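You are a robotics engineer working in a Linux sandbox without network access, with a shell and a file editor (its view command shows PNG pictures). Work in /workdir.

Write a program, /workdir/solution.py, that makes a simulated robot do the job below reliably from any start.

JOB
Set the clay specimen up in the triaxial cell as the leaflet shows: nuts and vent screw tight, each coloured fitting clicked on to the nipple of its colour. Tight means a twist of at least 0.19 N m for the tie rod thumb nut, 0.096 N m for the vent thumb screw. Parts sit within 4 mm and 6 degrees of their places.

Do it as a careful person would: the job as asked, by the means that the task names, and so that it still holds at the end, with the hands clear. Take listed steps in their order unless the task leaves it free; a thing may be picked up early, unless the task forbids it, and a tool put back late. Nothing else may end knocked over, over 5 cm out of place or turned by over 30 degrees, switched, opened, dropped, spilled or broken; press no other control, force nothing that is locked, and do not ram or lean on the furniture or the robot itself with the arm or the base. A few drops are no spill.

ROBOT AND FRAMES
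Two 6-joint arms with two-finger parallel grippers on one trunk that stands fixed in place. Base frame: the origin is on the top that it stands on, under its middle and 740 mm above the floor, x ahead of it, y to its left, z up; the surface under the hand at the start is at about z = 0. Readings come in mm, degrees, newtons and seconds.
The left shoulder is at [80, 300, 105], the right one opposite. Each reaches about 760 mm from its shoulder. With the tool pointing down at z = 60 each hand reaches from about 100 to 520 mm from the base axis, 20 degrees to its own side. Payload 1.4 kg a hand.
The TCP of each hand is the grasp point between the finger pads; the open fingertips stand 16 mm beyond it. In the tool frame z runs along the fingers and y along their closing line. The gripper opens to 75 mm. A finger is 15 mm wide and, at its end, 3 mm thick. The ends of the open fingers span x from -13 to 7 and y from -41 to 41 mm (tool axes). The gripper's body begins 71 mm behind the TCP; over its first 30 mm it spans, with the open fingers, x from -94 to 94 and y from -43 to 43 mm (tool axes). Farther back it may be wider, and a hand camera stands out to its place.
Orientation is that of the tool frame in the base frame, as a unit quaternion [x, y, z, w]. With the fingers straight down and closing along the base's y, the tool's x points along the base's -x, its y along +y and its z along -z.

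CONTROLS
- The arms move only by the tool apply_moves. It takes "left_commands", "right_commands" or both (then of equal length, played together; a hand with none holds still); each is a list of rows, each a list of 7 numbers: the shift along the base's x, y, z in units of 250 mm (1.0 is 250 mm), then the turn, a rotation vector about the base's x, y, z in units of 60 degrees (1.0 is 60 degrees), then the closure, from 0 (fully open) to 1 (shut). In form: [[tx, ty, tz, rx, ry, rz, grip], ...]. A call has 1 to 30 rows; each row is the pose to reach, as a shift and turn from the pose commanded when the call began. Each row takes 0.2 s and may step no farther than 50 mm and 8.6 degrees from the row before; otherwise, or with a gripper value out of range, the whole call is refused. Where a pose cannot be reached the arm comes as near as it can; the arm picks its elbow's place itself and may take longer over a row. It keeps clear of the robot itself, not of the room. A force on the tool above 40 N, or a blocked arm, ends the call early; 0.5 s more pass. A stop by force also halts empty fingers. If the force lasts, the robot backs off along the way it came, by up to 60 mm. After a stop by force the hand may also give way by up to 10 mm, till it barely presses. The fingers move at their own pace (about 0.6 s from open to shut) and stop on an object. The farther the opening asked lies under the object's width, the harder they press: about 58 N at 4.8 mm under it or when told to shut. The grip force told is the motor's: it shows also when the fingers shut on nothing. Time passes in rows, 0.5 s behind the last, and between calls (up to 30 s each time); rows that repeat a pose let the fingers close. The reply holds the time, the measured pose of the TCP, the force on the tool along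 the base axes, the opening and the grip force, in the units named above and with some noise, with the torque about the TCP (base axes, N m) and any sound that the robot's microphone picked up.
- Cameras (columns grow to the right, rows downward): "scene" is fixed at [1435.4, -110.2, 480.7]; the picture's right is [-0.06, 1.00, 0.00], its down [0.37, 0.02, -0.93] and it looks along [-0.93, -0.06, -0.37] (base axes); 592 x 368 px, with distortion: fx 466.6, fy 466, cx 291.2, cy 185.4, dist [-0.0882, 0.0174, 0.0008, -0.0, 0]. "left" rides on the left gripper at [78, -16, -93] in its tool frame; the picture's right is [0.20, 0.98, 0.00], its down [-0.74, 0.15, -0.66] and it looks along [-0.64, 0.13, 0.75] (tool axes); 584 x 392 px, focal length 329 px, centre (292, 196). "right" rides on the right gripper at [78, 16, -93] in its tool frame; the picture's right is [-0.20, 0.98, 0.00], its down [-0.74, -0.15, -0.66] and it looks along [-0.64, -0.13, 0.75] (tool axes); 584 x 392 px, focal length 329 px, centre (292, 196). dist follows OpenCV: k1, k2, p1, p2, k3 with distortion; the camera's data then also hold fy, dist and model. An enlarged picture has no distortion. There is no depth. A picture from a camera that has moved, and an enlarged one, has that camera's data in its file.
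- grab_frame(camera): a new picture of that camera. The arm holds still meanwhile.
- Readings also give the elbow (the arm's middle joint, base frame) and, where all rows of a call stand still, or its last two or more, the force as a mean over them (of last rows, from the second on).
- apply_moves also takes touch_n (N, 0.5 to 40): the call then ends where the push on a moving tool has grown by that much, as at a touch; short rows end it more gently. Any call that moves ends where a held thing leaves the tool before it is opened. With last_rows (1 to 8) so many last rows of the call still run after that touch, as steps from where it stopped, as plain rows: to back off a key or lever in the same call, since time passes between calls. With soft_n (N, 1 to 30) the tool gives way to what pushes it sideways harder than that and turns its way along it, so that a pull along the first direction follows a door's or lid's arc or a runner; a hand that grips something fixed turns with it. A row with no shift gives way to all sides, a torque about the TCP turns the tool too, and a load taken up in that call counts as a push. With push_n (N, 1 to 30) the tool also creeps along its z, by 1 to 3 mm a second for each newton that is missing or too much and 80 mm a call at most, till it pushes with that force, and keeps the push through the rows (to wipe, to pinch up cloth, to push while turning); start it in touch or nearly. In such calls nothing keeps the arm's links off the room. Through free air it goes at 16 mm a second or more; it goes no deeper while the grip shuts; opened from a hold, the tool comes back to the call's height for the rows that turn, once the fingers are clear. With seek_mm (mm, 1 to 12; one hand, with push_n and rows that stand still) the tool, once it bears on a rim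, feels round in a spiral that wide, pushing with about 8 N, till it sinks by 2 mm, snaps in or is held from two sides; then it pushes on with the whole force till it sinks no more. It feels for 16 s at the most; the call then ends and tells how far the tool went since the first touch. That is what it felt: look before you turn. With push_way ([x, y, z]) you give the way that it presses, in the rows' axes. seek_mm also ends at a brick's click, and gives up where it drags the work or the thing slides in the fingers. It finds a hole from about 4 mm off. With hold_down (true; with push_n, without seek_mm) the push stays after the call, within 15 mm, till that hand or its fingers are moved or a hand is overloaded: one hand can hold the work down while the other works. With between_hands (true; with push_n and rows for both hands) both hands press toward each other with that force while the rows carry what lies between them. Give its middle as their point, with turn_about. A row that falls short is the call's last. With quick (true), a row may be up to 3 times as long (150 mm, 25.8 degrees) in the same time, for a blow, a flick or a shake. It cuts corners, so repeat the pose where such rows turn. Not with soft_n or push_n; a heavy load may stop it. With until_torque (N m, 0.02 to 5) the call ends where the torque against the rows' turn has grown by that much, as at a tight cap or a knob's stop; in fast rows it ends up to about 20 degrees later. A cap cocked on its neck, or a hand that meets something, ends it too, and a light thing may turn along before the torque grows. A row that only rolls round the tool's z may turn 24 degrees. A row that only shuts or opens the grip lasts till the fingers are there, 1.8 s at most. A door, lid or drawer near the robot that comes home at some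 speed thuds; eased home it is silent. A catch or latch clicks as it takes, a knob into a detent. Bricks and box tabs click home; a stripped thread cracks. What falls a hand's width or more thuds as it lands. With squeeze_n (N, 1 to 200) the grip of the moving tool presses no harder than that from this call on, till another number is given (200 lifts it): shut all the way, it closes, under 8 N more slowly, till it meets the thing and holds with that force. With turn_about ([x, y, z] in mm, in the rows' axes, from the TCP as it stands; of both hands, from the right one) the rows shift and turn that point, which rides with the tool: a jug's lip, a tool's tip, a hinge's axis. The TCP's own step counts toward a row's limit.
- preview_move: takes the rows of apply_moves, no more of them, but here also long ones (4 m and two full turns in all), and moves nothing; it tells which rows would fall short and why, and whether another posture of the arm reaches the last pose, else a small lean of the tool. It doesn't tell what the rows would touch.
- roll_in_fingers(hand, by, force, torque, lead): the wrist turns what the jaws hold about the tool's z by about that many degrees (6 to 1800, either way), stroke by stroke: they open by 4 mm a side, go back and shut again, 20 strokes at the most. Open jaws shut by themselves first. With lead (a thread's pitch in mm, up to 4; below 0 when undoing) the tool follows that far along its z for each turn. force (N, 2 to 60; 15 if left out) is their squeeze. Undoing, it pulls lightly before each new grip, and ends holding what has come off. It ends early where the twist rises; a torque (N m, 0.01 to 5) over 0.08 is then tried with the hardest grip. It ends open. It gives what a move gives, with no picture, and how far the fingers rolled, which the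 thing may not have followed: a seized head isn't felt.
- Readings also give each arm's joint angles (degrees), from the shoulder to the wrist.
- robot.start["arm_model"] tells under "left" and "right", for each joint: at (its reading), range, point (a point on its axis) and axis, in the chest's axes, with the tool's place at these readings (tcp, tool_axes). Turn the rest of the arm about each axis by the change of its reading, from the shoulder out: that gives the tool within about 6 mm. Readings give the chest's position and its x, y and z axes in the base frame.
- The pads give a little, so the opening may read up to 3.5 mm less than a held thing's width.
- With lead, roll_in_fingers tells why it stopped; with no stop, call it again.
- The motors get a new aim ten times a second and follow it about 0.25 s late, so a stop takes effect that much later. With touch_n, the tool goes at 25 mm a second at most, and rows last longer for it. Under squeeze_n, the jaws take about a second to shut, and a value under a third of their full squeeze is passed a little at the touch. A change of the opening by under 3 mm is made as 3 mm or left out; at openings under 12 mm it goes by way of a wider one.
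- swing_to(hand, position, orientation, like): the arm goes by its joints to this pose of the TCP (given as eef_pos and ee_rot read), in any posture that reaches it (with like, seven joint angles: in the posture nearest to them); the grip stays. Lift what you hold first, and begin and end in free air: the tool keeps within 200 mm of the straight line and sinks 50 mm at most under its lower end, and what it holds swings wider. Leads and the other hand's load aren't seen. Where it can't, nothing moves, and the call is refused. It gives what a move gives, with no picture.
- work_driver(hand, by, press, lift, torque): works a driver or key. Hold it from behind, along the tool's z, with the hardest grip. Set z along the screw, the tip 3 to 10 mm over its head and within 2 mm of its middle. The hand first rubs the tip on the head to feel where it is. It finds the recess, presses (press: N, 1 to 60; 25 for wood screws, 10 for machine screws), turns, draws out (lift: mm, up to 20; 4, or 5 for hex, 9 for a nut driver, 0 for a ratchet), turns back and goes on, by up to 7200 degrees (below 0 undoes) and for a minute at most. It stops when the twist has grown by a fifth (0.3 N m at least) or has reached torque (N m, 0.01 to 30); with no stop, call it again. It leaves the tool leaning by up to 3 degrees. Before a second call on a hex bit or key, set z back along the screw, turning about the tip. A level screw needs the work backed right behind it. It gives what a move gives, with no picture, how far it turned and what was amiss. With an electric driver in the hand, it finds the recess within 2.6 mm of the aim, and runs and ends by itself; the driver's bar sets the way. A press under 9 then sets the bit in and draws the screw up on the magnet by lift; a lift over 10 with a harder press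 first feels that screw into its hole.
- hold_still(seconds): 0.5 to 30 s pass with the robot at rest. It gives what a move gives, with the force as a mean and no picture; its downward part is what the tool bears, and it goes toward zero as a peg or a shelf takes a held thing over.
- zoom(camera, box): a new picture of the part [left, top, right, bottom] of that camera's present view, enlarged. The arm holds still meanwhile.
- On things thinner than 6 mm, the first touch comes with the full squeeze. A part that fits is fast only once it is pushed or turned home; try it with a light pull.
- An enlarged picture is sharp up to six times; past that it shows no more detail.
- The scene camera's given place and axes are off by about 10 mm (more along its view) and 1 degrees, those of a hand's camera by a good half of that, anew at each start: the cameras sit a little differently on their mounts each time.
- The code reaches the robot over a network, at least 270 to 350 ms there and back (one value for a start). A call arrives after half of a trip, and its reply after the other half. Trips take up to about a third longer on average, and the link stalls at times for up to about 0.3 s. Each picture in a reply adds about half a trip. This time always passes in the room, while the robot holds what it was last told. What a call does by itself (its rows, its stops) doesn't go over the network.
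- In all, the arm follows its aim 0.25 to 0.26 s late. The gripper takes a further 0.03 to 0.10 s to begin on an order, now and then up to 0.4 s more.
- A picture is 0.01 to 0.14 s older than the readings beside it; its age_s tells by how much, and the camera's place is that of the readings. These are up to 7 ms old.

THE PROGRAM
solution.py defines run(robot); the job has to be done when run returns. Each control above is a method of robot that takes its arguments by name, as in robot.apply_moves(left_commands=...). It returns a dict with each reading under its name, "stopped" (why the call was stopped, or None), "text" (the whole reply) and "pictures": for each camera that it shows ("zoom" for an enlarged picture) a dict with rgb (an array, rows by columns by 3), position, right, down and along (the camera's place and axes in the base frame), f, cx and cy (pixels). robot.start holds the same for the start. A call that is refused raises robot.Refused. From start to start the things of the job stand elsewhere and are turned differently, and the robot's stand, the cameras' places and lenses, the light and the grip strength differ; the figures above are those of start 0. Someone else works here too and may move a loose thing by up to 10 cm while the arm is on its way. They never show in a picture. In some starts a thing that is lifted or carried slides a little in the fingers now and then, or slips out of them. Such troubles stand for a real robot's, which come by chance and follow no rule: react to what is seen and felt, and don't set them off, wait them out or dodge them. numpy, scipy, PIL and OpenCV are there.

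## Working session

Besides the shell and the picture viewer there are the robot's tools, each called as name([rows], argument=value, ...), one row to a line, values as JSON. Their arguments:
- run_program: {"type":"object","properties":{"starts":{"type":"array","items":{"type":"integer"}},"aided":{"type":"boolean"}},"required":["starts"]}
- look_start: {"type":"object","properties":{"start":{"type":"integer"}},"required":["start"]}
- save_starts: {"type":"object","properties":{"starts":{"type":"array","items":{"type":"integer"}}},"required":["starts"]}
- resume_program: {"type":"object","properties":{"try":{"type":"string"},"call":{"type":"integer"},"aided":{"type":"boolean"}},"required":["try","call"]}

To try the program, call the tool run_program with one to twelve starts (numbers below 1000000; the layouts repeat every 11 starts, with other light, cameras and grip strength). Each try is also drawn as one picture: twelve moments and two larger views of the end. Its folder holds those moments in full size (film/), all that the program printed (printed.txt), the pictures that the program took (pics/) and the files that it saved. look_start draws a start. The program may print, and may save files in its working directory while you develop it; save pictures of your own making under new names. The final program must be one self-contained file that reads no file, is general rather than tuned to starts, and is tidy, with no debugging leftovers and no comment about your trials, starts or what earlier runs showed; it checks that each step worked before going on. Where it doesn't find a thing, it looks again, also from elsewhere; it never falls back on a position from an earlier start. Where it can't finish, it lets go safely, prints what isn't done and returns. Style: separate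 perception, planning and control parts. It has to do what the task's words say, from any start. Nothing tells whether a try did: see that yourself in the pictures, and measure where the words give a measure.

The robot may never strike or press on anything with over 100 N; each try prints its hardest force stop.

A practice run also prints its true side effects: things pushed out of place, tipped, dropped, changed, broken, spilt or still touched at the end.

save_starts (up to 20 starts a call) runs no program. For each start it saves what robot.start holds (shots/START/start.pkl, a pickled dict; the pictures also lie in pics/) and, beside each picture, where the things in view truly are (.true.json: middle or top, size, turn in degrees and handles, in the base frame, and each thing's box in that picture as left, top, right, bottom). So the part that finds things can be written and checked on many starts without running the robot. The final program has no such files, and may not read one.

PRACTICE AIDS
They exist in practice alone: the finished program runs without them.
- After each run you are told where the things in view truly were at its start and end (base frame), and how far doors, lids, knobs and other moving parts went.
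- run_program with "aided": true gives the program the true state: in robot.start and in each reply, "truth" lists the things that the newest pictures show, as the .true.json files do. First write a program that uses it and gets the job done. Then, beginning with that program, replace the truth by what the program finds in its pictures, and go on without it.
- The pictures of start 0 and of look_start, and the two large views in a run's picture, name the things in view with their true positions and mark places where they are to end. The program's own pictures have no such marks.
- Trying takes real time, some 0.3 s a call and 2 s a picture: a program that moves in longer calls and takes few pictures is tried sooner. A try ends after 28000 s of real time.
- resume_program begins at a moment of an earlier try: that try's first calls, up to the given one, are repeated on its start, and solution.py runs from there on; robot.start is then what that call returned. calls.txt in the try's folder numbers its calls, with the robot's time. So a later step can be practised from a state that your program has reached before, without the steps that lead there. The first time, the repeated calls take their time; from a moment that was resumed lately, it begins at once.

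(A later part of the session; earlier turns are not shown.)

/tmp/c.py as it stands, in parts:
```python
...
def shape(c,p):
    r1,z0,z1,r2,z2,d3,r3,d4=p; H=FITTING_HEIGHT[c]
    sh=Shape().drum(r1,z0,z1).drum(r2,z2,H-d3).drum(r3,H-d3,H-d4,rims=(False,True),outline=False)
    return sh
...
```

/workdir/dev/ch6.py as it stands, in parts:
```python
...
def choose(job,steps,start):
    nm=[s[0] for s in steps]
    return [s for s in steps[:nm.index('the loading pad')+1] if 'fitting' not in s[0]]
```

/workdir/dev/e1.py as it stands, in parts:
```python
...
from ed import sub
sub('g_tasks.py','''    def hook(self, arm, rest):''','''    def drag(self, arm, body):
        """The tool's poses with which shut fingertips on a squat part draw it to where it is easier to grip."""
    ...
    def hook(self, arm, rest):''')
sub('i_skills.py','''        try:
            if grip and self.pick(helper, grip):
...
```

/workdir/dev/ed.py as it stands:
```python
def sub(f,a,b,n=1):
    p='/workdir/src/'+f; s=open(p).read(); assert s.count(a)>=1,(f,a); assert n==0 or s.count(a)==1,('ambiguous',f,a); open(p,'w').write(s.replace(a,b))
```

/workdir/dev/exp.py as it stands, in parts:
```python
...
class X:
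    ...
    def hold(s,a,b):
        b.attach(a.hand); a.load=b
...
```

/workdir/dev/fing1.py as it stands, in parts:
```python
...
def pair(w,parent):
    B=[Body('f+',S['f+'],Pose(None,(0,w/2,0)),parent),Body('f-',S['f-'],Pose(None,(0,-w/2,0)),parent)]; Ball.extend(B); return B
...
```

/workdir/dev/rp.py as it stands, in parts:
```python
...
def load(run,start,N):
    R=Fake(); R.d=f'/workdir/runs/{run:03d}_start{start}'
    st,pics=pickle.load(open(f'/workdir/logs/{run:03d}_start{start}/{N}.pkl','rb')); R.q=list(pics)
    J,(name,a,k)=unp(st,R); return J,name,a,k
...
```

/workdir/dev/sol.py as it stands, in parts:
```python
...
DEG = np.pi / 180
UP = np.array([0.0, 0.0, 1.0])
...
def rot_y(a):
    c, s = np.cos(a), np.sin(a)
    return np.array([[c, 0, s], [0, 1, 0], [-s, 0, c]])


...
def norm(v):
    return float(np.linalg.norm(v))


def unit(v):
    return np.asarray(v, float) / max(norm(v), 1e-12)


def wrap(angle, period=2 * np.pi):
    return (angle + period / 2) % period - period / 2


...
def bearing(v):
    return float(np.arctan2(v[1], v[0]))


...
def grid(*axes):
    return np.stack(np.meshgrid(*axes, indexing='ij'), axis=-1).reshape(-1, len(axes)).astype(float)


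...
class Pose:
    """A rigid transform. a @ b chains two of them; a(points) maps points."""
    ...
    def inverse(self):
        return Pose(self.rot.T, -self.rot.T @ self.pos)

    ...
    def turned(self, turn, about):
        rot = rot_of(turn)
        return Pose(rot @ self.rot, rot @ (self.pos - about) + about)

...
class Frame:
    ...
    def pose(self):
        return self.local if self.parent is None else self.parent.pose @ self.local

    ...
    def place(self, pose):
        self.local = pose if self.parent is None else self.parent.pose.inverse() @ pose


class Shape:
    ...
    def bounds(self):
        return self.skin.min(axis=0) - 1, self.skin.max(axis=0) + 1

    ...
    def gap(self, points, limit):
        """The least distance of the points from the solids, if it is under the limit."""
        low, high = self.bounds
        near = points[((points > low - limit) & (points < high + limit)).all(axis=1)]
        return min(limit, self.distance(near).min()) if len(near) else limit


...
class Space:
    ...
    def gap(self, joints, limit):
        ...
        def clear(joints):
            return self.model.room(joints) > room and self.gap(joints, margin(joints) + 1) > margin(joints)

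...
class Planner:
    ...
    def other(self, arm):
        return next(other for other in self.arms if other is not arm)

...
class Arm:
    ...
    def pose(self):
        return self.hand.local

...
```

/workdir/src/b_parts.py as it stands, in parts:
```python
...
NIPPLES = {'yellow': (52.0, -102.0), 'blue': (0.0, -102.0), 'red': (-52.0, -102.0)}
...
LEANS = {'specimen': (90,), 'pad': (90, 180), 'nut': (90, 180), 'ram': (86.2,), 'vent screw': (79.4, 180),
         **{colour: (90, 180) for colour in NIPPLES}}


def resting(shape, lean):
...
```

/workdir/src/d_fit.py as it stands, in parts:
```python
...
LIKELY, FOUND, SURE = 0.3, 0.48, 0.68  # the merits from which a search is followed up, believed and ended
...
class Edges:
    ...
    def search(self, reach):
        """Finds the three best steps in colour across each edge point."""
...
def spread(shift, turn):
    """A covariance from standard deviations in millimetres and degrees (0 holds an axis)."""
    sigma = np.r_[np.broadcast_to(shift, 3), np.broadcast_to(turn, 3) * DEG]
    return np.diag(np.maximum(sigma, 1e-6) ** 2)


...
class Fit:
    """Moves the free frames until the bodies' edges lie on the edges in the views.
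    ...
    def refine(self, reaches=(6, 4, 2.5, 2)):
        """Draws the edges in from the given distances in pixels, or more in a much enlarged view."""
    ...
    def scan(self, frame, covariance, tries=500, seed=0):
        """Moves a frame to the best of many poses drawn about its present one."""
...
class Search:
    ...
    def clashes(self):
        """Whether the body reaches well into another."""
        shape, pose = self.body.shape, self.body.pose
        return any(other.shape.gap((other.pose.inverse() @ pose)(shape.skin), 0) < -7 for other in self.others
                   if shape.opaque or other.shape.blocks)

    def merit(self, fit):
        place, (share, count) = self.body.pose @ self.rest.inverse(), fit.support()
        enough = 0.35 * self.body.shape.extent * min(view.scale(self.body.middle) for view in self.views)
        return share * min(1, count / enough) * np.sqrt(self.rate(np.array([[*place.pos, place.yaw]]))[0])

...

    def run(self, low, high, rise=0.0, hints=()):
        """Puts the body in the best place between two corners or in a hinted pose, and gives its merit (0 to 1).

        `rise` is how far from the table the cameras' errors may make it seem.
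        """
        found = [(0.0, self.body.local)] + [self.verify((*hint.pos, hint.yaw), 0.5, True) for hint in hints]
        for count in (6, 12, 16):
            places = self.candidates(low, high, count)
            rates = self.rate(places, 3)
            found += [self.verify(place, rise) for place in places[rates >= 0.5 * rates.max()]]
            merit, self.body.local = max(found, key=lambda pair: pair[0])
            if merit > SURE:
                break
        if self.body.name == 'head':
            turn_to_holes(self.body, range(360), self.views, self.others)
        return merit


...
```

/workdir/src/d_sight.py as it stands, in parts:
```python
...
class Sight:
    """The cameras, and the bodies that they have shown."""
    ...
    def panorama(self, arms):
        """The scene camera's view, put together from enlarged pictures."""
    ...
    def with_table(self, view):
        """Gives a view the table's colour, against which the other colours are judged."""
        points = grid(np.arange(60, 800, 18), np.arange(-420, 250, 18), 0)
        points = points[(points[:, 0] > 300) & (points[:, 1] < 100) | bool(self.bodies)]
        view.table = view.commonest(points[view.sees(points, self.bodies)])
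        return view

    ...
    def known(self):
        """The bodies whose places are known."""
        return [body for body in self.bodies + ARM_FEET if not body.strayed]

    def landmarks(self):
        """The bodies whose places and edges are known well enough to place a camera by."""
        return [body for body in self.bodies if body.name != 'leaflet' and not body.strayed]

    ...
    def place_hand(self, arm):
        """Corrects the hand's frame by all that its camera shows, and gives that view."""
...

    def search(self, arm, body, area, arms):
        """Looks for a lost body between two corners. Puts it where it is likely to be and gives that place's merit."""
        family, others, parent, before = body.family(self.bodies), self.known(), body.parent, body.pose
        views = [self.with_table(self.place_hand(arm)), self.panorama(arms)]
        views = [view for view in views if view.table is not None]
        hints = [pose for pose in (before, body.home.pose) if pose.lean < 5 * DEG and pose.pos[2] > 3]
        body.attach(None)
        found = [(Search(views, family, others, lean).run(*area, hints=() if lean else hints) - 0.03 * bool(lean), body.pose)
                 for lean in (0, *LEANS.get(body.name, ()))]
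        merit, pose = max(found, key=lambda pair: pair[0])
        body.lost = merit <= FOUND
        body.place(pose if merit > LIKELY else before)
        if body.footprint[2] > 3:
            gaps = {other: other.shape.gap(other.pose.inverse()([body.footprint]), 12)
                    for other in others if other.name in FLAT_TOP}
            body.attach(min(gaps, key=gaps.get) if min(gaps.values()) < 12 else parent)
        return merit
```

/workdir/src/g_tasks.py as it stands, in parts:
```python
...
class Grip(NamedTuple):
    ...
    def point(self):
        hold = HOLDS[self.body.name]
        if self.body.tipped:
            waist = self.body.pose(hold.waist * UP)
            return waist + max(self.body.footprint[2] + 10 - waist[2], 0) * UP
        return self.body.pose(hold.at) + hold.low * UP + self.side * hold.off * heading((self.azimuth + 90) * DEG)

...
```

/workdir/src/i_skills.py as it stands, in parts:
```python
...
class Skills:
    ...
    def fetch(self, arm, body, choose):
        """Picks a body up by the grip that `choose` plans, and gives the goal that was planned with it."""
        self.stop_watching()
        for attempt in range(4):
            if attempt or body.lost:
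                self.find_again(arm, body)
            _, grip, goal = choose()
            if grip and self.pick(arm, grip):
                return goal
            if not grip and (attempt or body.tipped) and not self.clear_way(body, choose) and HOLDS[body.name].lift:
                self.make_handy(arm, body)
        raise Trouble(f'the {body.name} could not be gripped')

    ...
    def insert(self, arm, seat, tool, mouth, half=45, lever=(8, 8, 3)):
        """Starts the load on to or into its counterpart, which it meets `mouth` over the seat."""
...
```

```bash
cd /workdir; cat /tmp/d1.txt /tmp/d2.txt | cut -c1-60 | tr '\n' ';'; echo; grep -n "slipped\|HANDY\|released specimen\|search#\|close_on specimen\|^##.*specimen" logs/068_start374/log.txt | cut -c1-170 | head -50
```

```text
== 24 ok MOVED red [294. 162.] cpu45;== 25 ok MOVED blue [445. 149.] cpu69;== 26 ok MOVED chamber [ 594. -275.] cpu53;== 27 ok MOVED red [346. 148.] cpu45;== 28 ok MOVED head [ 734. -362.] cpu51;== 29 ok MOVED yellow [365. 150.] cpu56;== 30 ok MOVED chamber [ 589. -293.] cpu55;== 31 ok MOVED specimen [559. -56.] cpu53;== 32 ok MOVED specimen [ 504. -203.] cpu57;== 33 ok MOVED specimen [ 627. -217.] cpu53;== 36 ok MOVED yellow [335. 145.] cpu47;== 37 ok MOVED chamber [ 539. -259.] cpu50;== 38 ok MOVED chamber [ 598. -220.] cpu45;== 39 ok MOVED specimen [653. -75.] cpu48;== 40 ok MOVED red [341. 152.] cpu44;== 41 ok MOVED yellow [282. 206.] cpu52;== 42 ok MOVED red [329. 238.] cpu55;
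98:## park_specimen() try0 t337 c210 real359
103:  close_on specimen az12 t55 True
105:  !!! the specimen slipped out of the fingers park_specimen>park>fetch>pick>line>follow>play>pause>feel_load 
106:## park_specimen() try1 t362 c224 real375
108:  search#18 c241 0.86 [0.94] 7s specimen[-8.7 -3.3  0. ]0
113:  close_on specimen az12 t55 True
120:  released specimen at [270.8 146.3   0. ] off[0.8 1.3 0. ] t425
159:## pile('specimen', 46.0) try0 t581 c372 real583
164:  close_on specimen az66 t47 True
167:  !!! the specimen slipped out of the fingers pile>install>put_on_pile>stack>go>travel>follow>play>pause>feel_load 
168:## pile('specimen', 46.0) try1 t605 c384 real598
170:  search#35 c401 0.8 [0.72] 5s specimen[-71.8 -54.2  26.8]22
175:  close_on specimen az23 t15 True
182:  released specimen at [ 301.1 -229.4   18.9] off[0. 0. 0.] t668
184:  search#39 c442 0.8 [0.98] 6s specimen[-33.4  66.8  -0.1]2
189:  close_on specimen az-64 t0 True
196:  released specimen at [ 301.1 -229.4   18.9] off[0. 0. 0.] t734
198:  search#43 c482 0.79 [0.95] 6s specimen[-33.5  68.4  -0.1]-0
203:  close_on specimen az-65 t0 True
210:  released specimen at [ 292.5 -292.3   18.9] off[0. 0. 0.] t802
211:  search#47 c522 0.65 [0.85] 6s specimen[ 1.  -0.   0.2]-0
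216:  close_on specimen az101 t-33.94007555569591 True
224:  released specimen at [ 443.9 -116.8   46. ] off[0.7 0.4 0. ] t881
314:  search#81 c848 0.78 [0.88] 2s washer[-23.1  -7.3  -9.3]-145
320:  search#83 c876 0.61 [0.65] 4s washer[-0.3  0.  -0.2]0
326:  search#85 c904 0.54 [0.7] 4s washer[ 1.  -6.5 -0.5]0
376:  search#102 c1051 0.52 [0.47] 4s washer[ 4.4 13.6  2. ]-1
383:  search#104 c1081 0.73 [0.51] 3s washer[ 1.9  6.6 -0.8]-0
406:  search#113 c1156 0.76 [0.47] 10s nut[ 3.5  7.  -1.3]-0
```

```bash
cd /workdir; sed -n '170,215p' logs/068_start374/log.txt | cut -c1-190; sed -n '305,410p' logs/068_start374/log.txt | grep -E "^##|search|close_on|released|look.*False|stopped" | cut -c1-170
```

```text
  search#35 c401 0.8 [0.72] 5s specimen[-71.8 -54.2  26.8]22
  at r[244.9  42.1  80.3] miss[ 0.3 -0.8 -0.9] c403 w74.9 
  look#36 c406 True [0.93] 1s hand[ 2.9 -0.7  0.3][ 0.3  0.7 -0.2] specimen[ 4.1 -1.5  0.3]10
  settle 1.3 -0.1,0.1,1.3
  shut 37.9 miss[ 1.1 -0.3 -0.7] F7.2
  close_on specimen az23 t15 True
  in_hand#37 c411  [] 0s grasp[ 0.9  0.1 -0.6][ 0.  -0.1  0.1]
  at r[ 284.5 -192.2   53. ] miss[0.3 1.6 0.7] c413 w37.2 
  in_hand#38 c414  [] 0s grasp[ 0.1  0.1 -0.2][0.1 0.1 0.1]
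  settle 0.9 -0.6,0.4,-0.5
  press 1.5 miss[ 0.3  0.2 -0.3] F[ 0.6  0.8 -0.1] tilt15/15 0.2,0.6,-0.4 0.1,-0.8,0.4 0.7,-0.6,-0.1 0.4,0.3,-0.4 0.2,0.1,-0.4 0.2,0.1,0.1
  press 0 miss[0.3 0.2 1. ] F[0.8 0.2 0.9] tilt15/15 
  released specimen at [ 301.1 -229.4   18.9] off[0. 0. 0.] t668
  at r[ 244.8 -210.6  123.6] miss[0.3 1.  0.5] c428 w74.9 
  search#39 c442 0.8 [0.98] 6s specimen[-33.4  66.8  -0.1]2
  at r[ 285.8 -200.3   72.6] miss[-0.   0.2 -0.8] c444 w55.9 
  look#40 c447 True [0.97] 1s hand[-0.6 -0.9 -0.3][-0.3 -0.   0.4] specimen[-0.3 -0.   0.1]-0
  settle 0.5 -0.4,-0.1,-0.1
  shut 37.2 miss[-0.8  0.3 -1.6] F6.1
  close_on specimen az-64 t0 True
  in_hand#41 c452  [] 0s grasp[ 0.   0.3 -0.4][ 0.1  0.  -0.4]
  at r[ 282.9 -191.9   51.8] miss[-0.6 -0.3  0.2] c454 w37.2 
  in_hand#42 c455  [] 0s grasp[ 1.1 -1.6 -5.2][2.8 1.3 0.5]
  settle 0.6 
  press 1.5 miss[ 0.1  0.4 -0.3] F[ 0.6  0.8 -0.5] tilt3/3 -0.1,0.0,0.4 -0.1,0.4,-0.8 0.1,0.5,-0.1 0.1,0.3,-0.1 -0.3,0.1,-0.0 -0.3,0.1,0.7
  press 0 miss[0.1 0.4 0.9] F[-0.2  0.   0.7] tilt3/3 
  released specimen at [ 301.1 -229.4   18.9] off[0. 0. 0.] t734
  at r[ 243.7 -210.6  124.2] miss[-0.8  1.1  1.1] c468 w74.9 
  search#43 c482 0.79 [0.95] 6s specimen[-33.5  68.4  -0.1]-0
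  at r[ 284.8 -197.4   73.1] miss[-0.7  1.7 -0.4] c484 w55.9 
  look#44 c487 True [0.99] 1s hand[-0.5 -0.7 -0.2][-0.5  0.5 -0.2] specimen[-0.4 -0.3  0.1]-0
  settle 0.9 -0.8,0.7,-0.6 -0.6,0.4,-0.5
  shut 37.2 miss[-0.3 -0.3 -2.3] F6.4
  close_on specimen az-65 t0 True
  in_hand#45 c493  [] 0s grasp[ 0.   0.2 -0.4][ 0.1  0.  -0.3]
  at r[ 283.6 -251.    50.8] miss[-0.6 -0.1 -0.3] c495 w37.2 
  in_hand#46 c496  [] 0s grasp[ 0.4 -0.8 -2.9][1.5 0.3 0.2]
  settle 0.6 
  press 1.5 miss[0.1 0.8 0.4] F[ 0.6  0.2 -0.3] tilt1/1 -0.6,-0.0,0.1 0.5,0.4,-0.4 0.1,0.2,-0.2 -0.2,0.1,-0.1 0.2,0.3,0.3 0.2,0.3,0.9
  press 0 miss[-0.2  0.7  0.7] F[0.4 0.8 0.7] tilt1/1 
  released specimen at [ 292.5 -292.3   18.9] off[0. 0. 0.] t802
  search#47 c522 0.65 [0.85] 6s specimen[ 1.  -0.   0.2]-0
  at r[ 284.7 -245.6   72. ] miss[ 0.1 -0.  -0.4] c524 w55.9 
  look#48 c527 True [0.97] 1s hand[ 1.5 -1.   0. ][ 0.7 -0.5  0.5] specimen[ 0.9 -0.4  0.1]-180
  settle 0.5 -0.0,0.1,-0.5
  shut 37.4 miss[-0.7 -0.5 -1.9] F6.4
  released head at [ 444.1 -117.3  164. ] off[ 0.9  0.2 -0. ] t1231
## set_washer(0,) try0 t1235 c826 real1197
  look#80 c832 False [0.26] 1s hand[0. 0. 0.][0. 0. 0.] washer[0. 0. 0.]0
  close_on washer az66 t38 False
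  search#81 c848 0.78 [0.88] 2s washer[-23.1  -7.3  -9.3]-145
  close_on washer az102 t34 False
  search#83 c876 0.61 [0.65] 4s washer[-0.3  0.  -0.2]0
  close_on washer az102 t34 False
  search#85 c904 0.54 [0.7] 4s washer[ 1.  -6.5 -0.5]0
  close_on washer az102 t34 False
## set_washer(0,) try1 t1347 c916 real1324
  close_on washer az54 t38 True
  released washer at [ 404.5 -158.6  177. ] off[0.4 0.3 0. ] t1410
## set_washer(1,) try0 t1414 c966 real1418
  close_on washer az84 t42 True
  released washer at [ 499.3 -129.4  177. ] off[-1.1  0.4 -0. ] t1491
## set_washer(2,) try0 t1494 c1020 real1534
  close_on washer az60 t34 False
  search#102 c1051 0.52 [0.47] 4s washer[ 4.4 13.6  2. ]-1
  close_on washer az66 t38 False
  search#104 c1081 0.73 [0.51] 3s washer[ 1.9  6.6 -0.8]-0
  close_on washer az66 t38 True
  released washer at [428.4 -59.9 177. ] off[0.3 0.2 0. ] t1642
## start_nut(0,) try0 t1645 c1134 real1689
  look#112 c1140 False [0.47] 2s hand[ 1.  -0.7 -7.9][ 0.   1.  -1.3] nut[ 5.8 13.  -0.3]0
  close_on nut az66 t42 False
  search#113 c1156 0.76 [0.47] 10s nut[ 3.5  7.  -1.3]-0
```

```bash
cd /workdir; cat dev/pv.py; cat dev/rp.py; ls runs/068_start374/pics | awk -F_ '$1>=415 && $1<=445' | grep png | tr '\n' ' '
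```

```text
"""pv.py run start N... : raw pictures of logged looks, small sheet"""
import sys; sys.path.insert(0,'/workdir/dev')
from rp import *
run,start=map(int,sys.argv[1:3]); ims=[]
for N in map(int,sys.argv[3:]):
    J,name,a,k=load(run,start,N); R=J.sight.robot
    for _ in range(min(len(R.q),3)):
        for c,p in R.zoom()['pictures'].items():
            im=cv2.resize(p['rgb'][:,:,::-1],(480,316),interpolation=cv2.INTER_AREA); cv2.putText(im,f'{N} {name}',(3,14),0,.5,(0,0,255),1); ims.append(im)
sheet('a',ims,3)
"""offline replay of a logged look: job,res,views=replay(run,start,N)"""
import os; os.environ['OMP_NUM_THREADS']='1'
import sys,io; sys.path.insert(0,'/workdir/dev')
from tools import *
import sol
class Fake:
    class Refused(Exception): pass
    def __init__(s): s.q=[]
    def zoom(s,**k):
        n,p=s.q.pop(0)
        import glob
        fs=sorted(glob.glob(s.d+'/pics/*.png'),key=lambda f:int(os.path.basename(f).split('_')[0]))[3:]
        calls=[int(l.split()[0]) for l in open(s.d+'/calls.txt') if l.split()[-1] in('zoom','grab_frame')]
        if len(fs)!=len(calls): print('count mismatch',len(fs),len(calls))
        return {'pictures':{c:dict(d,rgb=cv2.imread(fs[calls.index(n)])[:,:,::-1].copy()) for c,d in p.items()}}
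    grab_frame=zoom
def unp(b,R):
    class U(pickle.Unpickler):
        def persistent_load(s,i):
            if i[0]=='robot': return R
            if i[0]=='img': return np.zeros(i[1],np.uint8)
            return getattr(sol,i[0])[i[1]]
    return U(io.BytesIO(b)).load()
def load(run,start,N):
    R=Fake(); R.d=f'/workdir/runs/{run:03d}_start{start}'
    st,pics=pickle.load(open(f'/workdir/logs/{run:03d}_start{start}/{N}.pkl','rb')); R.q=list(pics)
    J,(name,a,k)=unp(st,R); return J,name,a,k
def step(run,start,c):
    return unp(open(f'/workdir/logs/{run:03d}_start{start}/step{c}.pkl','rb').read(),Fake())[0]
LAST={}
_bf=Sight.best_fit
def bf(sights,free,*a):
    m=_bf(sights,free,*a); LAST.update(sights=sights,merit=m,free=free); return m
Sight.best_fit=staticmethod(bf)
def six(a,b): return f'{np.round(b.pos-a.pos,1)}{np.round(turn_of(b.rot@a.rot.T)/DEG,1)}'
def replay(run,start,N,show=True):
    J,name,a,k=load(run,start,N); arm=a[0]; h=arm.pose; g=arm.load and arm.held
    r=getattr(J.sight,name)(*a,**k)
    o=f'{start}#{N} {name} {LAST.get("merit",0):.2f} hand{six(h,arm.pose)}'
    if g: o+=f' grasp{np.round(arm.pose.rot@(arm.held.pos-g.pos),1)}{np.round(arm.pose.rot@turn_of(arm.held.rot@g.rot.T)/DEG,1)} net{np.round(turn_of(arm.held.rot@aim(0,0).T@aim(0,0))/DEG*0+arm.load.pose.lean,1)}'
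    print(o)
    return J,[draw(v,b,J.sight.bodies) for v,b in LAST['sights']] if show else None
415_zoom.png 419_zoom.png 420_zoom.png 426_zoom.png 433_right.png 434_zoom.png 435_zoom.png 436_zoom.png 437_zoom.png 438_zoom.png 439_zoom.png 440_zoom.png 441_zoom.png 442_zoom.png 443_zoom.png 444_zoom.png 445_zoom.png 
```

```bash
cd /workdir; grep -n "DROPPED\|!!!\|HANDY\|released specimen\|search#\|close_on\|^##.*specimen" logs/072_start1002/log.txt | awk '/specimen/{f=1} f' | cut -c1-150 | head -48; cd dev; python3 pv.py 72 1002 34 35
```

```text
151:## park_specimen() try0 t538 c369 real534
156:  close_on specimen az30 t55 True
160:  DROPPED specimen from [650.5 -53.3  51.5]
161:  !!! the specimen slipped out of the fingers park_specimen>park>stand>go>travel>follow>play>feel_load 
162:## park_specimen() try1 t565 c385 real557
164:  search#34 c401 0.43 [0.9] 7s specimen[-35.9 -55.2  26.9]-21
166:  search#35 c417 0.38 [0.82] 6s specimen[ 70.8 -22.1  -0.1]0
168:  search#36 c433 0.4 [0.8] 9s specimen[-0.1  0.8 -0. ]-0
170:  search#37 c449 0.4 [0.84] 6s specimen[ 1.9 -1.1  0.1]180
171:  search#38 c464 0.4 [0.81] 9s specimen[-72.7  22.5  -0. ]-178
173:  search#39 c480 0.4 [0.82] 6s specimen[-1.   0.6 -0.1]-1
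175:  search#40 c496 0.5 [0.9] 9s specimen[-10.4   3.6  -8. ]-0
178:  close_on specimen az17 t42 False
179:  HANDY
181:  search#42 c517 0.49 [0.94] 6s specimen[ 75.5 -20.6   0.5]-7
186:  close_on specimen az361 t42 True
193:  released specimen at [ 232.8 -101.5   18.9] off[0. 0. 0.] t774
194:  HANDY
196:  search#46 c562 0.78 [0.84] 5s specimen[-78.9 -10.6   0.1]2
201:  close_on specimen az7 t0 True
208:  released specimen at [ 226.2 -126.6   18.9] off[0. 0. 0.] t838
209:  HANDY
211:  search#50 c603 0.77 [0.87] 5s specimen[3.9 0.6 0.1]-0
216:  close_on specimen az145 t-31.517791791112558 True
218:  !!! there is no free way for the right arm park_specimen>park>stand>go>travel 
224:  released specimen at [209.6 205.3   0. ] off[-0.4  0.3  0. ] t910
226:## park_specimen() try2 t912 c634 real959
231:  close_on specimen az90 t55 True
238:  released specimen at [210.3 205.9   0. ] off[0.3 0.9 0. ] t950
242:  close_on pad az18 t48 False
244:  search#58 c683 0.2 [0.93] 9s pad[-0.  0.  0.]0
246:  search#59 c699 0.21 [0.95] 10s pad[-0.  0.  0.]0
247:  search#60 c714 0.21 [0.95] 10s pad[-0.  0.  0.]0
249:  search#61 c730 0.42 [0.94] 10s pad[-208.3 -252.9    2.9]-74
250:  search#62 c745 0.34 [0.95] 6s pad[ 15.3 -36.9 -18.9]-70
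252:  search#63 c761 0.45 [0.78] 9s pad[-287.6   93.    18.9]95
253:  search#64 c776 0.49 [0.77] 5s pad[-10.5  -0.8  -0. ]-1
256:  !!! there is no free way for the left arm park_pad>park>fetch>make_handy>pick>pick>close_on>go>travel 
259:  !!! there is no free way for the left arm park_pad>park>fetch>make_handy>pick>pick>close_on>go>travel 
262:  !!! there is no free way for the left arm park_pad>park>fetch>make_handy>pick>pick>close_on>go>travel 
265:  !!! there is no free way for the left arm park_pad>park>fetch>make_handy>pick>pick>close_on>go>travel 
268:  !!! there is no free way for the left arm park_pad>park>fetch>make_handy>pick>pick>close_on>go>travel 
271:  !!! there is no free way for the left arm park_pad>park>fetch>make_handy>pick>pick>close_on>go>travel 
272:  !!! GAVE UP park_pad ()
281:  close_on chamber az66 t59 True
301:  close_on head az-48 t52 True
304:  DROPPED head from [ 662.3 -300.8   57.4]
305:  !!! the head slipped out of the fingers set_head>install>put_head>park>stand>go>travel>follow>play>feel_load 
```

View /workdir/v/a.png

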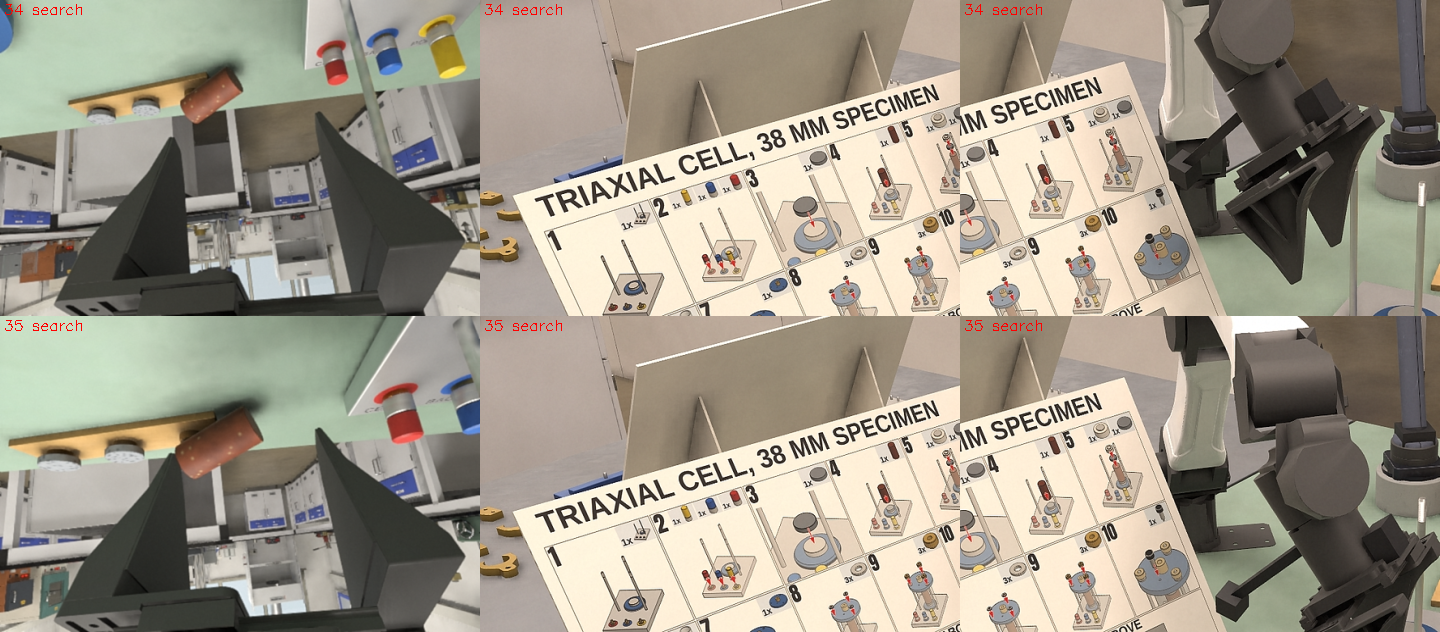

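```bash
cd /workdir; sed -n '/^class Body/,$p' src/a_geometry.py; grep -n -A8 "^def level_spread\|^def spread" src/*.py | cut -d- -f3- ; sed -n '/^class Fit/,/^class Search/p' src/d_fit.py; cat /tmp/d3.txt | grep -vE "^== [0-9]+ ok" | cut -c1-260; grep -c "^==" /tmp/d3.txt
```

```text
class Body(Frame):
    """A shape in a place."""

    def __init__(self, name, shape, local, parent=None):
        super().__init__(local, parent)
        self.name, self.shape = name, shape
        self.home = Frame(local, parent)  # where it was at first, which counts if that is a holder
        self.lost = False

    @property
    def middle(self):
        return self.pose(self.shape.middle)

    @property
    def strayed(self):
        """Whether it is lost, or what it rides on is."""
        return any(frame.lost for frame in self.chain() if isinstance(frame, Body))

    @property
    def at_home(self):
        return not self.lost and norm(self.pose.pos - self.home.pose.pos) < 6

    @property
    def tipped(self):
        return self.pose.lean > 60 * DEG

    @property
    def footprint(self):
        """The point under its middle at the height of what it rests on."""
        return np.r_[self.middle[:2], self.pose(self.shape.skin)[:, 2].min()] if self.tipped else self.pose.pos

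    def family(self, bodies):
        """This body and those of the given ones that ride on it."""
        return [self] + [body for body in bodies if self in body.chain()[1:]]


class Trouble(Exception):
    """A step did not work out."""
src/d_fit.py:221:def spread(shift, turn):
    """A covariance from standard deviations in millimetres and degrees (0 holds an axis)."""
    sigma = np.r_[np.broadcast_to(shift, 3), np.broadcast_to(turn, 3) * DEG]
    return np.diag(np.maximum(sigma, 1e-6) ** 2)


src/d_fit.py:227:def level_spread(body, shift, turn):
    """The covariance, in a body's own axes, of its place on a level top and of its turn about the vertical."""
    if not body.tipped:
        return spread(shift, (0, 0, turn * body.shape.turns))
    back = np.kron(np.eye(2), body.pose.rot.T)
    return back @ (spread(shift, (0, 0, 3 * turn * (body.pose.lean < 150 * DEG))) + spread(0.1, 0.3)) @ back.T


class Fit:
class Fit:
    """Moves the free frames until the bodies' edges lie on the edges in the views.

    `sights` pairs each view with the bodies to look for in it. `free` gives for each frame
    that may move the covariance of its present pose. `screens` are things that may hide edges.
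    """

    def __init__(self, sights, free, screens=()):
        self.sights, self.frames, self.screens = sights, list(free), list(screens)
        self.priors = [frame.local for frame in self.frames]
        self.stiffness = np.zeros((6 * len(free),) * 2)
        for i, covariance in enumerate(free.values()):
            self.stiffness[6 * i:6 * i + 6, 6 * i:6 * i + 6] = np.linalg.inv(covariance)
        self.information = self.stiffness
        self.edges = []

    def gather(self, spacing=4.0):
        found = [Edges(view, body, [*bodies, *self.screens], spacing)
                 for view, bodies in self.sights for body in bodies]
        self.edges = [edges for edges in found if len(edges)]

    def slopes(self, edges):
        rows = np.zeros((len(edges), 6 * len(self.frames)))
        for i, frame in enumerate(self.frames):
            rows[:, 6 * i:6 * i + 6] = edges.slopes(frame)
        return rows

    def drift(self):
        return np.concatenate([prior.step_to(frame.local) for prior, frame in zip(self.priors, self.frames)])

    def apply(self, step):
        for i, frame in enumerate(self.frames):
            frame.local = frame.local.nudged(step[6 * i:6 * i + 6])

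    def improve(self, share):
        information, pull = self.stiffness.copy(), -self.stiffness @ self.drift()
        for edges in self.edges:
            gaps, trust = edges.misfit(share * edges.reach)
            rows = self.slopes(edges)
            # Points on one edge share the model's error, so a long edge counts for less per point.
            crowd = np.bincount(edges.numbers, trust)[edges.numbers]
            shared = EDGE_ERROR * edges.scale
            weight = trust / (PIXEL_NOISE ** 2 + (shared ** 2 + PIXEL_BIAS ** 2) * crowd / 4)
            information += rows.T @ (rows * weight[:, None])
            pull += rows.T @ (weight * gaps)
        self.information = information
        self.apply(np.linalg.solve(information, pull))

    def refine(self, reaches=(6, 4, 2.5, 2)):
        """Draws the edges in from the given distances in pixels, or more in a much enlarged view."""
        for reach in reaches:
            self.gather()
            for edges in self.edges:
                edges.search(reach * max(1, edges.scale / 4))
            for share in (0.9, 0.65, 0.5):
                self.improve(share)
        return self

    def scan(self, frame, covariance, tries=500, seed=0):
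        """Moves a frame to the best of many poses drawn about its present one."""
        chance, root = np.random.default_rng(seed), np.linalg.cholesky(covariance)
        self.gather(spacing=9)
        movers = [edges for edges in self.edges if edges.sense(frame)]
        wander = [np.sqrt(((edges.slopes(frame) @ root) ** 2).sum(axis=1).mean()) for edges in movers]
        best, size = np.zeros((1, 6)), 1.0
        while movers and size * max(wander) > 1.0:
            draws = np.vstack([best, np.resize(best, (tries, 6)) + size * chance.normal(size=(tries, 6))])
            rates = sum(edges.rate(frame, draws @ root.T, size * far / 5) for edges, far in zip(movers, wander))
            best, size = draws[np.argsort(-rates)[:int(4 + 16 * size)]], size / 2
        frame.local = frame.local.nudged(root @ best[0])
        return self

    def support(self, body=None, view=None):
        """The share of the expected edge points that were found, and their number."""
        hits = [edges.misfit(0.75 * edges.reach)[1] > 0.25 for edges in self.edges
                if body in (None, edges.body) and view in (None, edges.view)]
        hits = np.concatenate(hits) if hits else np.zeros(0)
        return float(hits.sum() / max(len(hits), 1)), int(hits.sum())


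class Search:
1
```

```bash
cd /workdir; export OMP_NUM_THREADS=1; ps aux | grep dry4 | head -3 | cut -c1-150; grep -n "^FOUND\|^LIKELY\|SURE" src/d_fit.py | head -3; cat > /tmp/e.py <<'EOF'
import sys; sys.path.insert(0,'/workdir/dev')
from ed import sub
sub('d_fit.py',"""    def run(self, low, high, rise=0.0, hints=()):""","""    def propped(self, level, end, pitch):
        \"\"\"Fits a lying body as if it were raised by an angle about one of its ends, as on the edge of another thing.\"\"\"
        body, doubt = self.body, spread((4, 8, 8), (6, 5, 0))
        crosswise = unit(np.cross(level.axis, UP)) * (-1 if end else 1)
        body.place(level.turned(pitch * DEG * crosswise, level(end * body.shape.bounds[1][2] * UP)))
        fit = Fit([(view, [body]) for view in self.views], {body: 4 * doubt}, self.others)
        fit.scan(body, doubt, 1000).refine((6, 4, 3, 2))
        skin = body.pose(body.shape.skin)
        rests = skin[:, 2].min() > -3 and any(other.shape.gap(other.pose.inverse()(skin), 9) < 7 for other in self.others)
        return self.merit(fit) - 0.05 if rests and not self.clashes() else 0.0, body.local

    def run(self, low, high, rise=0.0, hints=()):""")
sub('d_fit.py',"""                break
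        if self.body.name == 'head':""","""                break
        if self.body.tipped and self.body.shape.extent > 35 and LIKELY < merit <= SURE:
            level = self.body.pose
            found += [self.propped(level, end, pitch) for end, pitch in grid((0, 1), (8, 18))]
            merit, self.body.local = max(found, key=lambda pair: pair[0])
        if self.body.name == 'head':""")
sub('i_skills.py',"""            _, grip, goal = choose()
            if grip and self.pick""","""            _, grip, goal = choose()
            if not grip and body.tipped and body.name in ENDS_ALIKE:
                body.place(body.pose @ Pose(rot_y(np.pi), body.shape.bounds[1][2] * UP))
                _, grip, goal = choose()
            if grip and self.pick""")
sub('b_parts.py',"""         **{colour: (90, 180) for colour in NIPPLES}}
""","""         **{colour: (90, 180) for colour in NIPPLES}}
ENDS_ALIKE = ('specimen',)
""")
EOF
python3 /tmp/e.py; python3 dev/build.py; cd dev; cat > /tmp/t.py <<'EOF'
import sys; sys.path.insert(0,'/workdir/dev')
from rp import *
np.set_printoptions(precision=0,suppress=True)
for run,st,N in [(72,1002,n) for n in(34,35,36,38,40,42,46)]+[(68,374,n) for n in(35,47)]:
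    J,name,a,k=load(run,st,N); b=a[1]; t=time.time(); m=J.sight.search(*a,**k)
    print(st,N,round(m,2),b.middle,'lean',round(b.pose.lean/DEG),'head',round(bearing(b.pose.axis)/DEG),b.parent and b.parent.name,round(time.time()-t))
EOF
sed -i '1a import time' /tmp/t.py; timeout 500 python3 /tmp/t.py
```

```text
agent    18556  0.0  0.0   4320  2688 ?        S    01:41   0:00 grep dry4
9:LIKELY, FOUND, SURE = 0.3, 0.48, 0.68  # the merits from which a search is followed up, believed and ended
430:            if merit > SURE:
1002 34 0.57 [ 639. -118.   29.] lean 74 head -18 None 10
1002 35 0.58 [ 639. -118.   28.] lean 106 head 162 None 8
1002 36 0.59 [ 639. -118.   28.] lean 106 head 162 None 11
1002 38 0.61 [ 639. -118.   28.] lean 74 head -18 None 11
1002 40 0.58 [ 639. -117.   28.] lean 74 head -18 None 12
1002 42 0.58 [ 639. -117.   28.] lean 106 head 162 None 9
1002 46 0.78 [ 192. -108.   19.] lean 90 head 7 None 6
374 35 0.8 [246.  38.  27.] lean 90 head 57 tray 6
374 47 0.65 [ 286. -255.   19.] lean 90 head 101 None 7
```

```bash
cd /workdir; sed -n '314,331p' logs/068_start374/log.txt | cut -c1-170; for s in 1001 1003 1004 1005 1006 1007 1008; do grep -A22 "DROPPED washer" logs/072_start$s/log.txt | grep -E "DROPPED|search|look|settle|shut|close_on" | head -7 | cut -c1-150 | sed "s/^/$s/"; done | head -50
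```

```text
  search#81 c848 0.78 [0.88] 2s washer[-23.1  -7.3  -9.3]-145
  at r[203.5  29.3  54.5] miss[0.7 1.9 1.3] c850 w36.0 
  look#82 c853 True [0.9] 1s hand[ 3.8 -3.6  0.6][-0.2 -0.9 -0.6] washer[ 1.6 -0.4  0.2]-0
  settle 17.7 7.6,15.0 6.5,9.4,14.4 6.3,9.3,13.9 6.2,9.4,13.7 6.2,9.4,13.6
  close_on washer az102 t34 False
  at r[174.4  -3.7 119.9] miss[ 1.2 -0.3 -1.1] c862 w74.9 
  search#83 c876 0.61 [0.65] 4s washer[-0.3  0.  -0.2]0
  at r[204.5  29.6  54.4] miss[0.4 2.5 1.1] c878 w36.0 
  look#84 c881 True [0.83] 1s hand[-1.   0.2 -4.8][-0.6 -0.2  0.2] washer[-0.9  9.2 -1.5]1
  settle 5.9 1.4,1.5,4.3 1.8,4.3,4.3 1.8,4.2,4.3 1.9,4.1,4.0 2.0,4.0,3.8
  close_on washer az102 t34 False
  at r[167.7 -20.2 113.4] miss[1.5 1.6 0.4] c890 w74.9 
  search#85 c904 0.54 [0.7] 4s washer[ 1.  -6.5 -0.5]0
  at r[204.1  31.1  51.2] miss[-0.   1.2  0. ] c906 w36.0 
  look#86 c909 True [0.89] 1s hand[ -5.6 -18.4  -0.7][ 0.8  1.  -0.1] washer[-5.8  1.3  1.6]0
  settle 14.4 6.3,13.1 4.7,6.6,12.7 4.6,7.4,11.9 4.6,7.4,11.7 4.6,7.4,11.4
  close_on washer az102 t34 False
  !!! the washer could not be gripped set_washer>install>put_washer>start_on>bring>fetch 
1005  DROPPED washer from [292.8 -61.6  42. ]
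1005  search#81 c881 0.5 [0.97] 4s washer[47.8 45.7  0. ]-154
1005  look#82 c886 True [0.92] 1s hand[ 1.6 -0.2  0.4][0.3 0.6 0. ] washer[-1.1  0.8 -0. ]0
1005  settle 3.9 ,1.9,3.9 -0.5,1.8,3.8 -0.4,1.8,3.8 -0.5,1.6,3.7 -0.3,1.6,3.5
1005  shut 20.8 miss[ 6.1 -2.2  3.9] F15.6
1005  close_on washer az-30 t34 True
1005  look#86 c908 True [0.91] 1s hand[-0.2  1.4  0.1][-0.1 -0.1  0.3] grasp[ 1.3  0.4 -0.4][ 0.1 -1.9  0. ]
1008  DROPPED washer from [320.   41.6  64.4]
1008  search#97 c1002 0.84 [0.83] 2s washer[-6.7 23.5  8. ]-137
1008  look#98 c1007 True [0.94] 1s hand[ 2.9 -2.5 -0.5][0.3 0.5 0.7] washer[-0.4  0.5  0.3]-0
1008  settle 5.8 1.0,0.9,4.8 1.6,1.9,4.9 1.8,2.0,4.8 2.0,2.4,4.5 2.3,3.1,4.3
1008  close_on washer az54 t38 False
1008  search#99 c1030 0.8 [0.76] 2s washer[ 2.6  4.9 -1.3]0
1008  look#100 c1035 True [0.85] 1s hand[ 1.4 -2.3 -1.3][-0.5  0.5 -0.8] washer[-0.4 -0.2  0.5]-0
```

```bash
cd /workdir; export OMP_NUM_THREADS=1; cat > /tmp/e.py <<'EOF'
import sys; sys.path.insert(0,'/workdir/dev')
from ed import sub
sub('d_sight.py',"""    def search(self, arm, body, area, arms):""","""    def follow_boards(self, views):
        \"\"\"Moves the rest and the tray to where they clearly fit better, as a falling part may have pushed them.\"\"\"
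        for board in [body for body in self.landmarks() if body.name in ('rest', 'tray')]:
            start, doubt = board.local, spread((7, 7, 0), (0, 0, 3))
            sights = [(view, board.family(self.landmarks())) for view in views]
            as_known = Fit(sights, {board: doubt / 50}, self.known()).refine((3, 2)).support()[0]
            as_pushed = Fit(sights, {board: 4 * doubt}, self.known()).scan(board, doubt, 1000).refine().support()[0]
            if as_pushed < as_known + 0.08:
                board.local = start

    def search(self, arm, body, area, arms):""")
sub('d_sight.py',"""        family, others, parent, before = body.family(self.bodies), self.known(), body.parent, body.pose
        views = [self.with_table(self.place_hand(arm)), self.panorama(arms)]
        views = [view for view in views if view.table is not None]
""","""        views = [self.with_table(self.place_hand(arm)), self.panorama(arms)]
        views = [view for view in views if view.table is not None]
        self.follow_boards(views)
        family, others, parent, before = body.family(self.bodies), self.known(), body.parent, body.pose
""")
sub('g_tasks.py',"""        return self.body.pose(hold.at) + hold.low * UP + self.side""","""        low = hold.low if self.body.at_home else max(hold.low, 0.2)  # only on its holder is there room under a part
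        return self.body.pose(hold.at) + low * UP + self.side""")
EOF
python3 /tmp/e.py; python3 dev/build.py; cd dev; cat > /tmp/t.py <<'EOF'
import sys,glob,re; sys.path.insert(0,'/workdir/dev')
from rp import *
np.set_printoptions(precision=0,suppress=True)
class Stop(Exception): pass
fb=Sight.follow_boards
sp=Fit.support; S=[]
def support(s,*a,**k): r=sp(s,*a,**k); S.append(round(r[0],2)); return r
Fit.support=support
def f(s,v):
    B={b:b.pose for b in s.bodies if b.name in('rest','tray')}; S.clear(); fb(s,v)
    print(tag,S,*[f'{b.name}{(b.pose.pos-p.pos)[:2]}{wrap(b.pose.yaw-p.yaw)/DEG:.1f}' for b,p in B.items() if norm(b.pose.pos-p.pos)>0],flush=True); raise Stop
Sight.follow_boards=f
for d in sorted(glob.glob('/workdir/logs/068_*')+glob.glob('/workdir/logs/072_*')+glob.glob('/workdir/logs/075_start3[89][05]')):
    run,st=map(int,re.findall(r'(\d+)_start(\d+)',d)[0]); Ns=[int(x) for x in re.findall(r'search#(\d+)',open(d+'/log.txt').read())]
    for N in (Ns if st==374 else Ns[::max(1,len(Ns)//2)][:2]):
        tag=f'{st}#{N}'; J,name,a,k=load(run,st,N)
        try: J.sight.search(*a,**k)
        except Stop: pass
EOF
timeout 560 python3 /tmp/t.py | tr -d ' ' | tr '\n' ' '
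```

```text
374#18[0.88,0.88,0.94,0.94] 374#35[0.92,0.92,0.75,0.74] 374#39[0.94,0.93,0.92,0.91] 374#43[0.94,0.93,0.91,0.91] 374#47[0.92,0.92,0.9,0.9] 374#81[0.84,0.84,0.92,0.92] 374#83[0.85,0.84,0.64,0.64] 374#85[0.85,0.84,0.66,0.65] 374#102[0.84,0.82,0.4,0.6]tray[9.15.]8.3 374#104[0.85,0.83,0.36,0.58]tray[8.17.]7.9 374#113[0.85,0.86,0.39,0.53]tray[9.19.]9.5 375#43[0.9,0.92,0.94,0.95] 376#7[0.93,0.93,0.97,0.97] 378#49[0.87,0.91,0.94,0.94] 379#95[0.84,0.84,0.95,0.95] 379#105[0.86,0.84,0.95,0.95] 382#7[0.91,0.91,0.96,0.96] 382#58[0.82,0.88,0.9,0.91] 384#62[0.92,0.92,0.95,0.95] 384#71[0.92,0.92,0.95,0.95] 1001#8[0.95,0.95,0.96,0.96] 1001#119[0.9,0.9,0.95,0.95] 1002#4[0.97,0.97,0.97,0.97] 1002#136[0.94,0.94,0.87,0.87] 1003#4[0.95,0.95,0.96,0.96] 1003#87[0.91,0.9,0.95,0.95] 1004#2[0.91,0.91,0.95,0.95] 1004#94[0.89,0.84,0.92,0.92] 1005#4[0.95,0.95,0.97,0.97] 1005#151[0.9,0.87,0.99,0.99] 1006#3[0.97,0.97,0.96,0.96] 1006#52[0.33,0.54,0.91,0.9]rest[8.11.]3.2 1007#4[0.93,0.93,0.96,0.96] 1007#141[0.9,0.89,0.99,0.98] 1008#4[0.95,0.95,0.91,0.91] 1008#176[0.89,0.88,0.33,0.54]tray[13.5.]-1.0 385#2[0.92,0.92,0.94,0.94] 385#5[0.91,0.91,0.94,0.94] 390#19[0.9,0.91,0.91,0.91] 
```

```bash
cd /workdir; grep -cE "^== [0-9]+ ok" /tmp/d3.txt; grep -vE "^== [0-9]+ ok" /tmp/d3.txt | cut -c1-220 | head -40; ps aux | grep -E "dry|python" | grep -v grep | head
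```

```text
12
```

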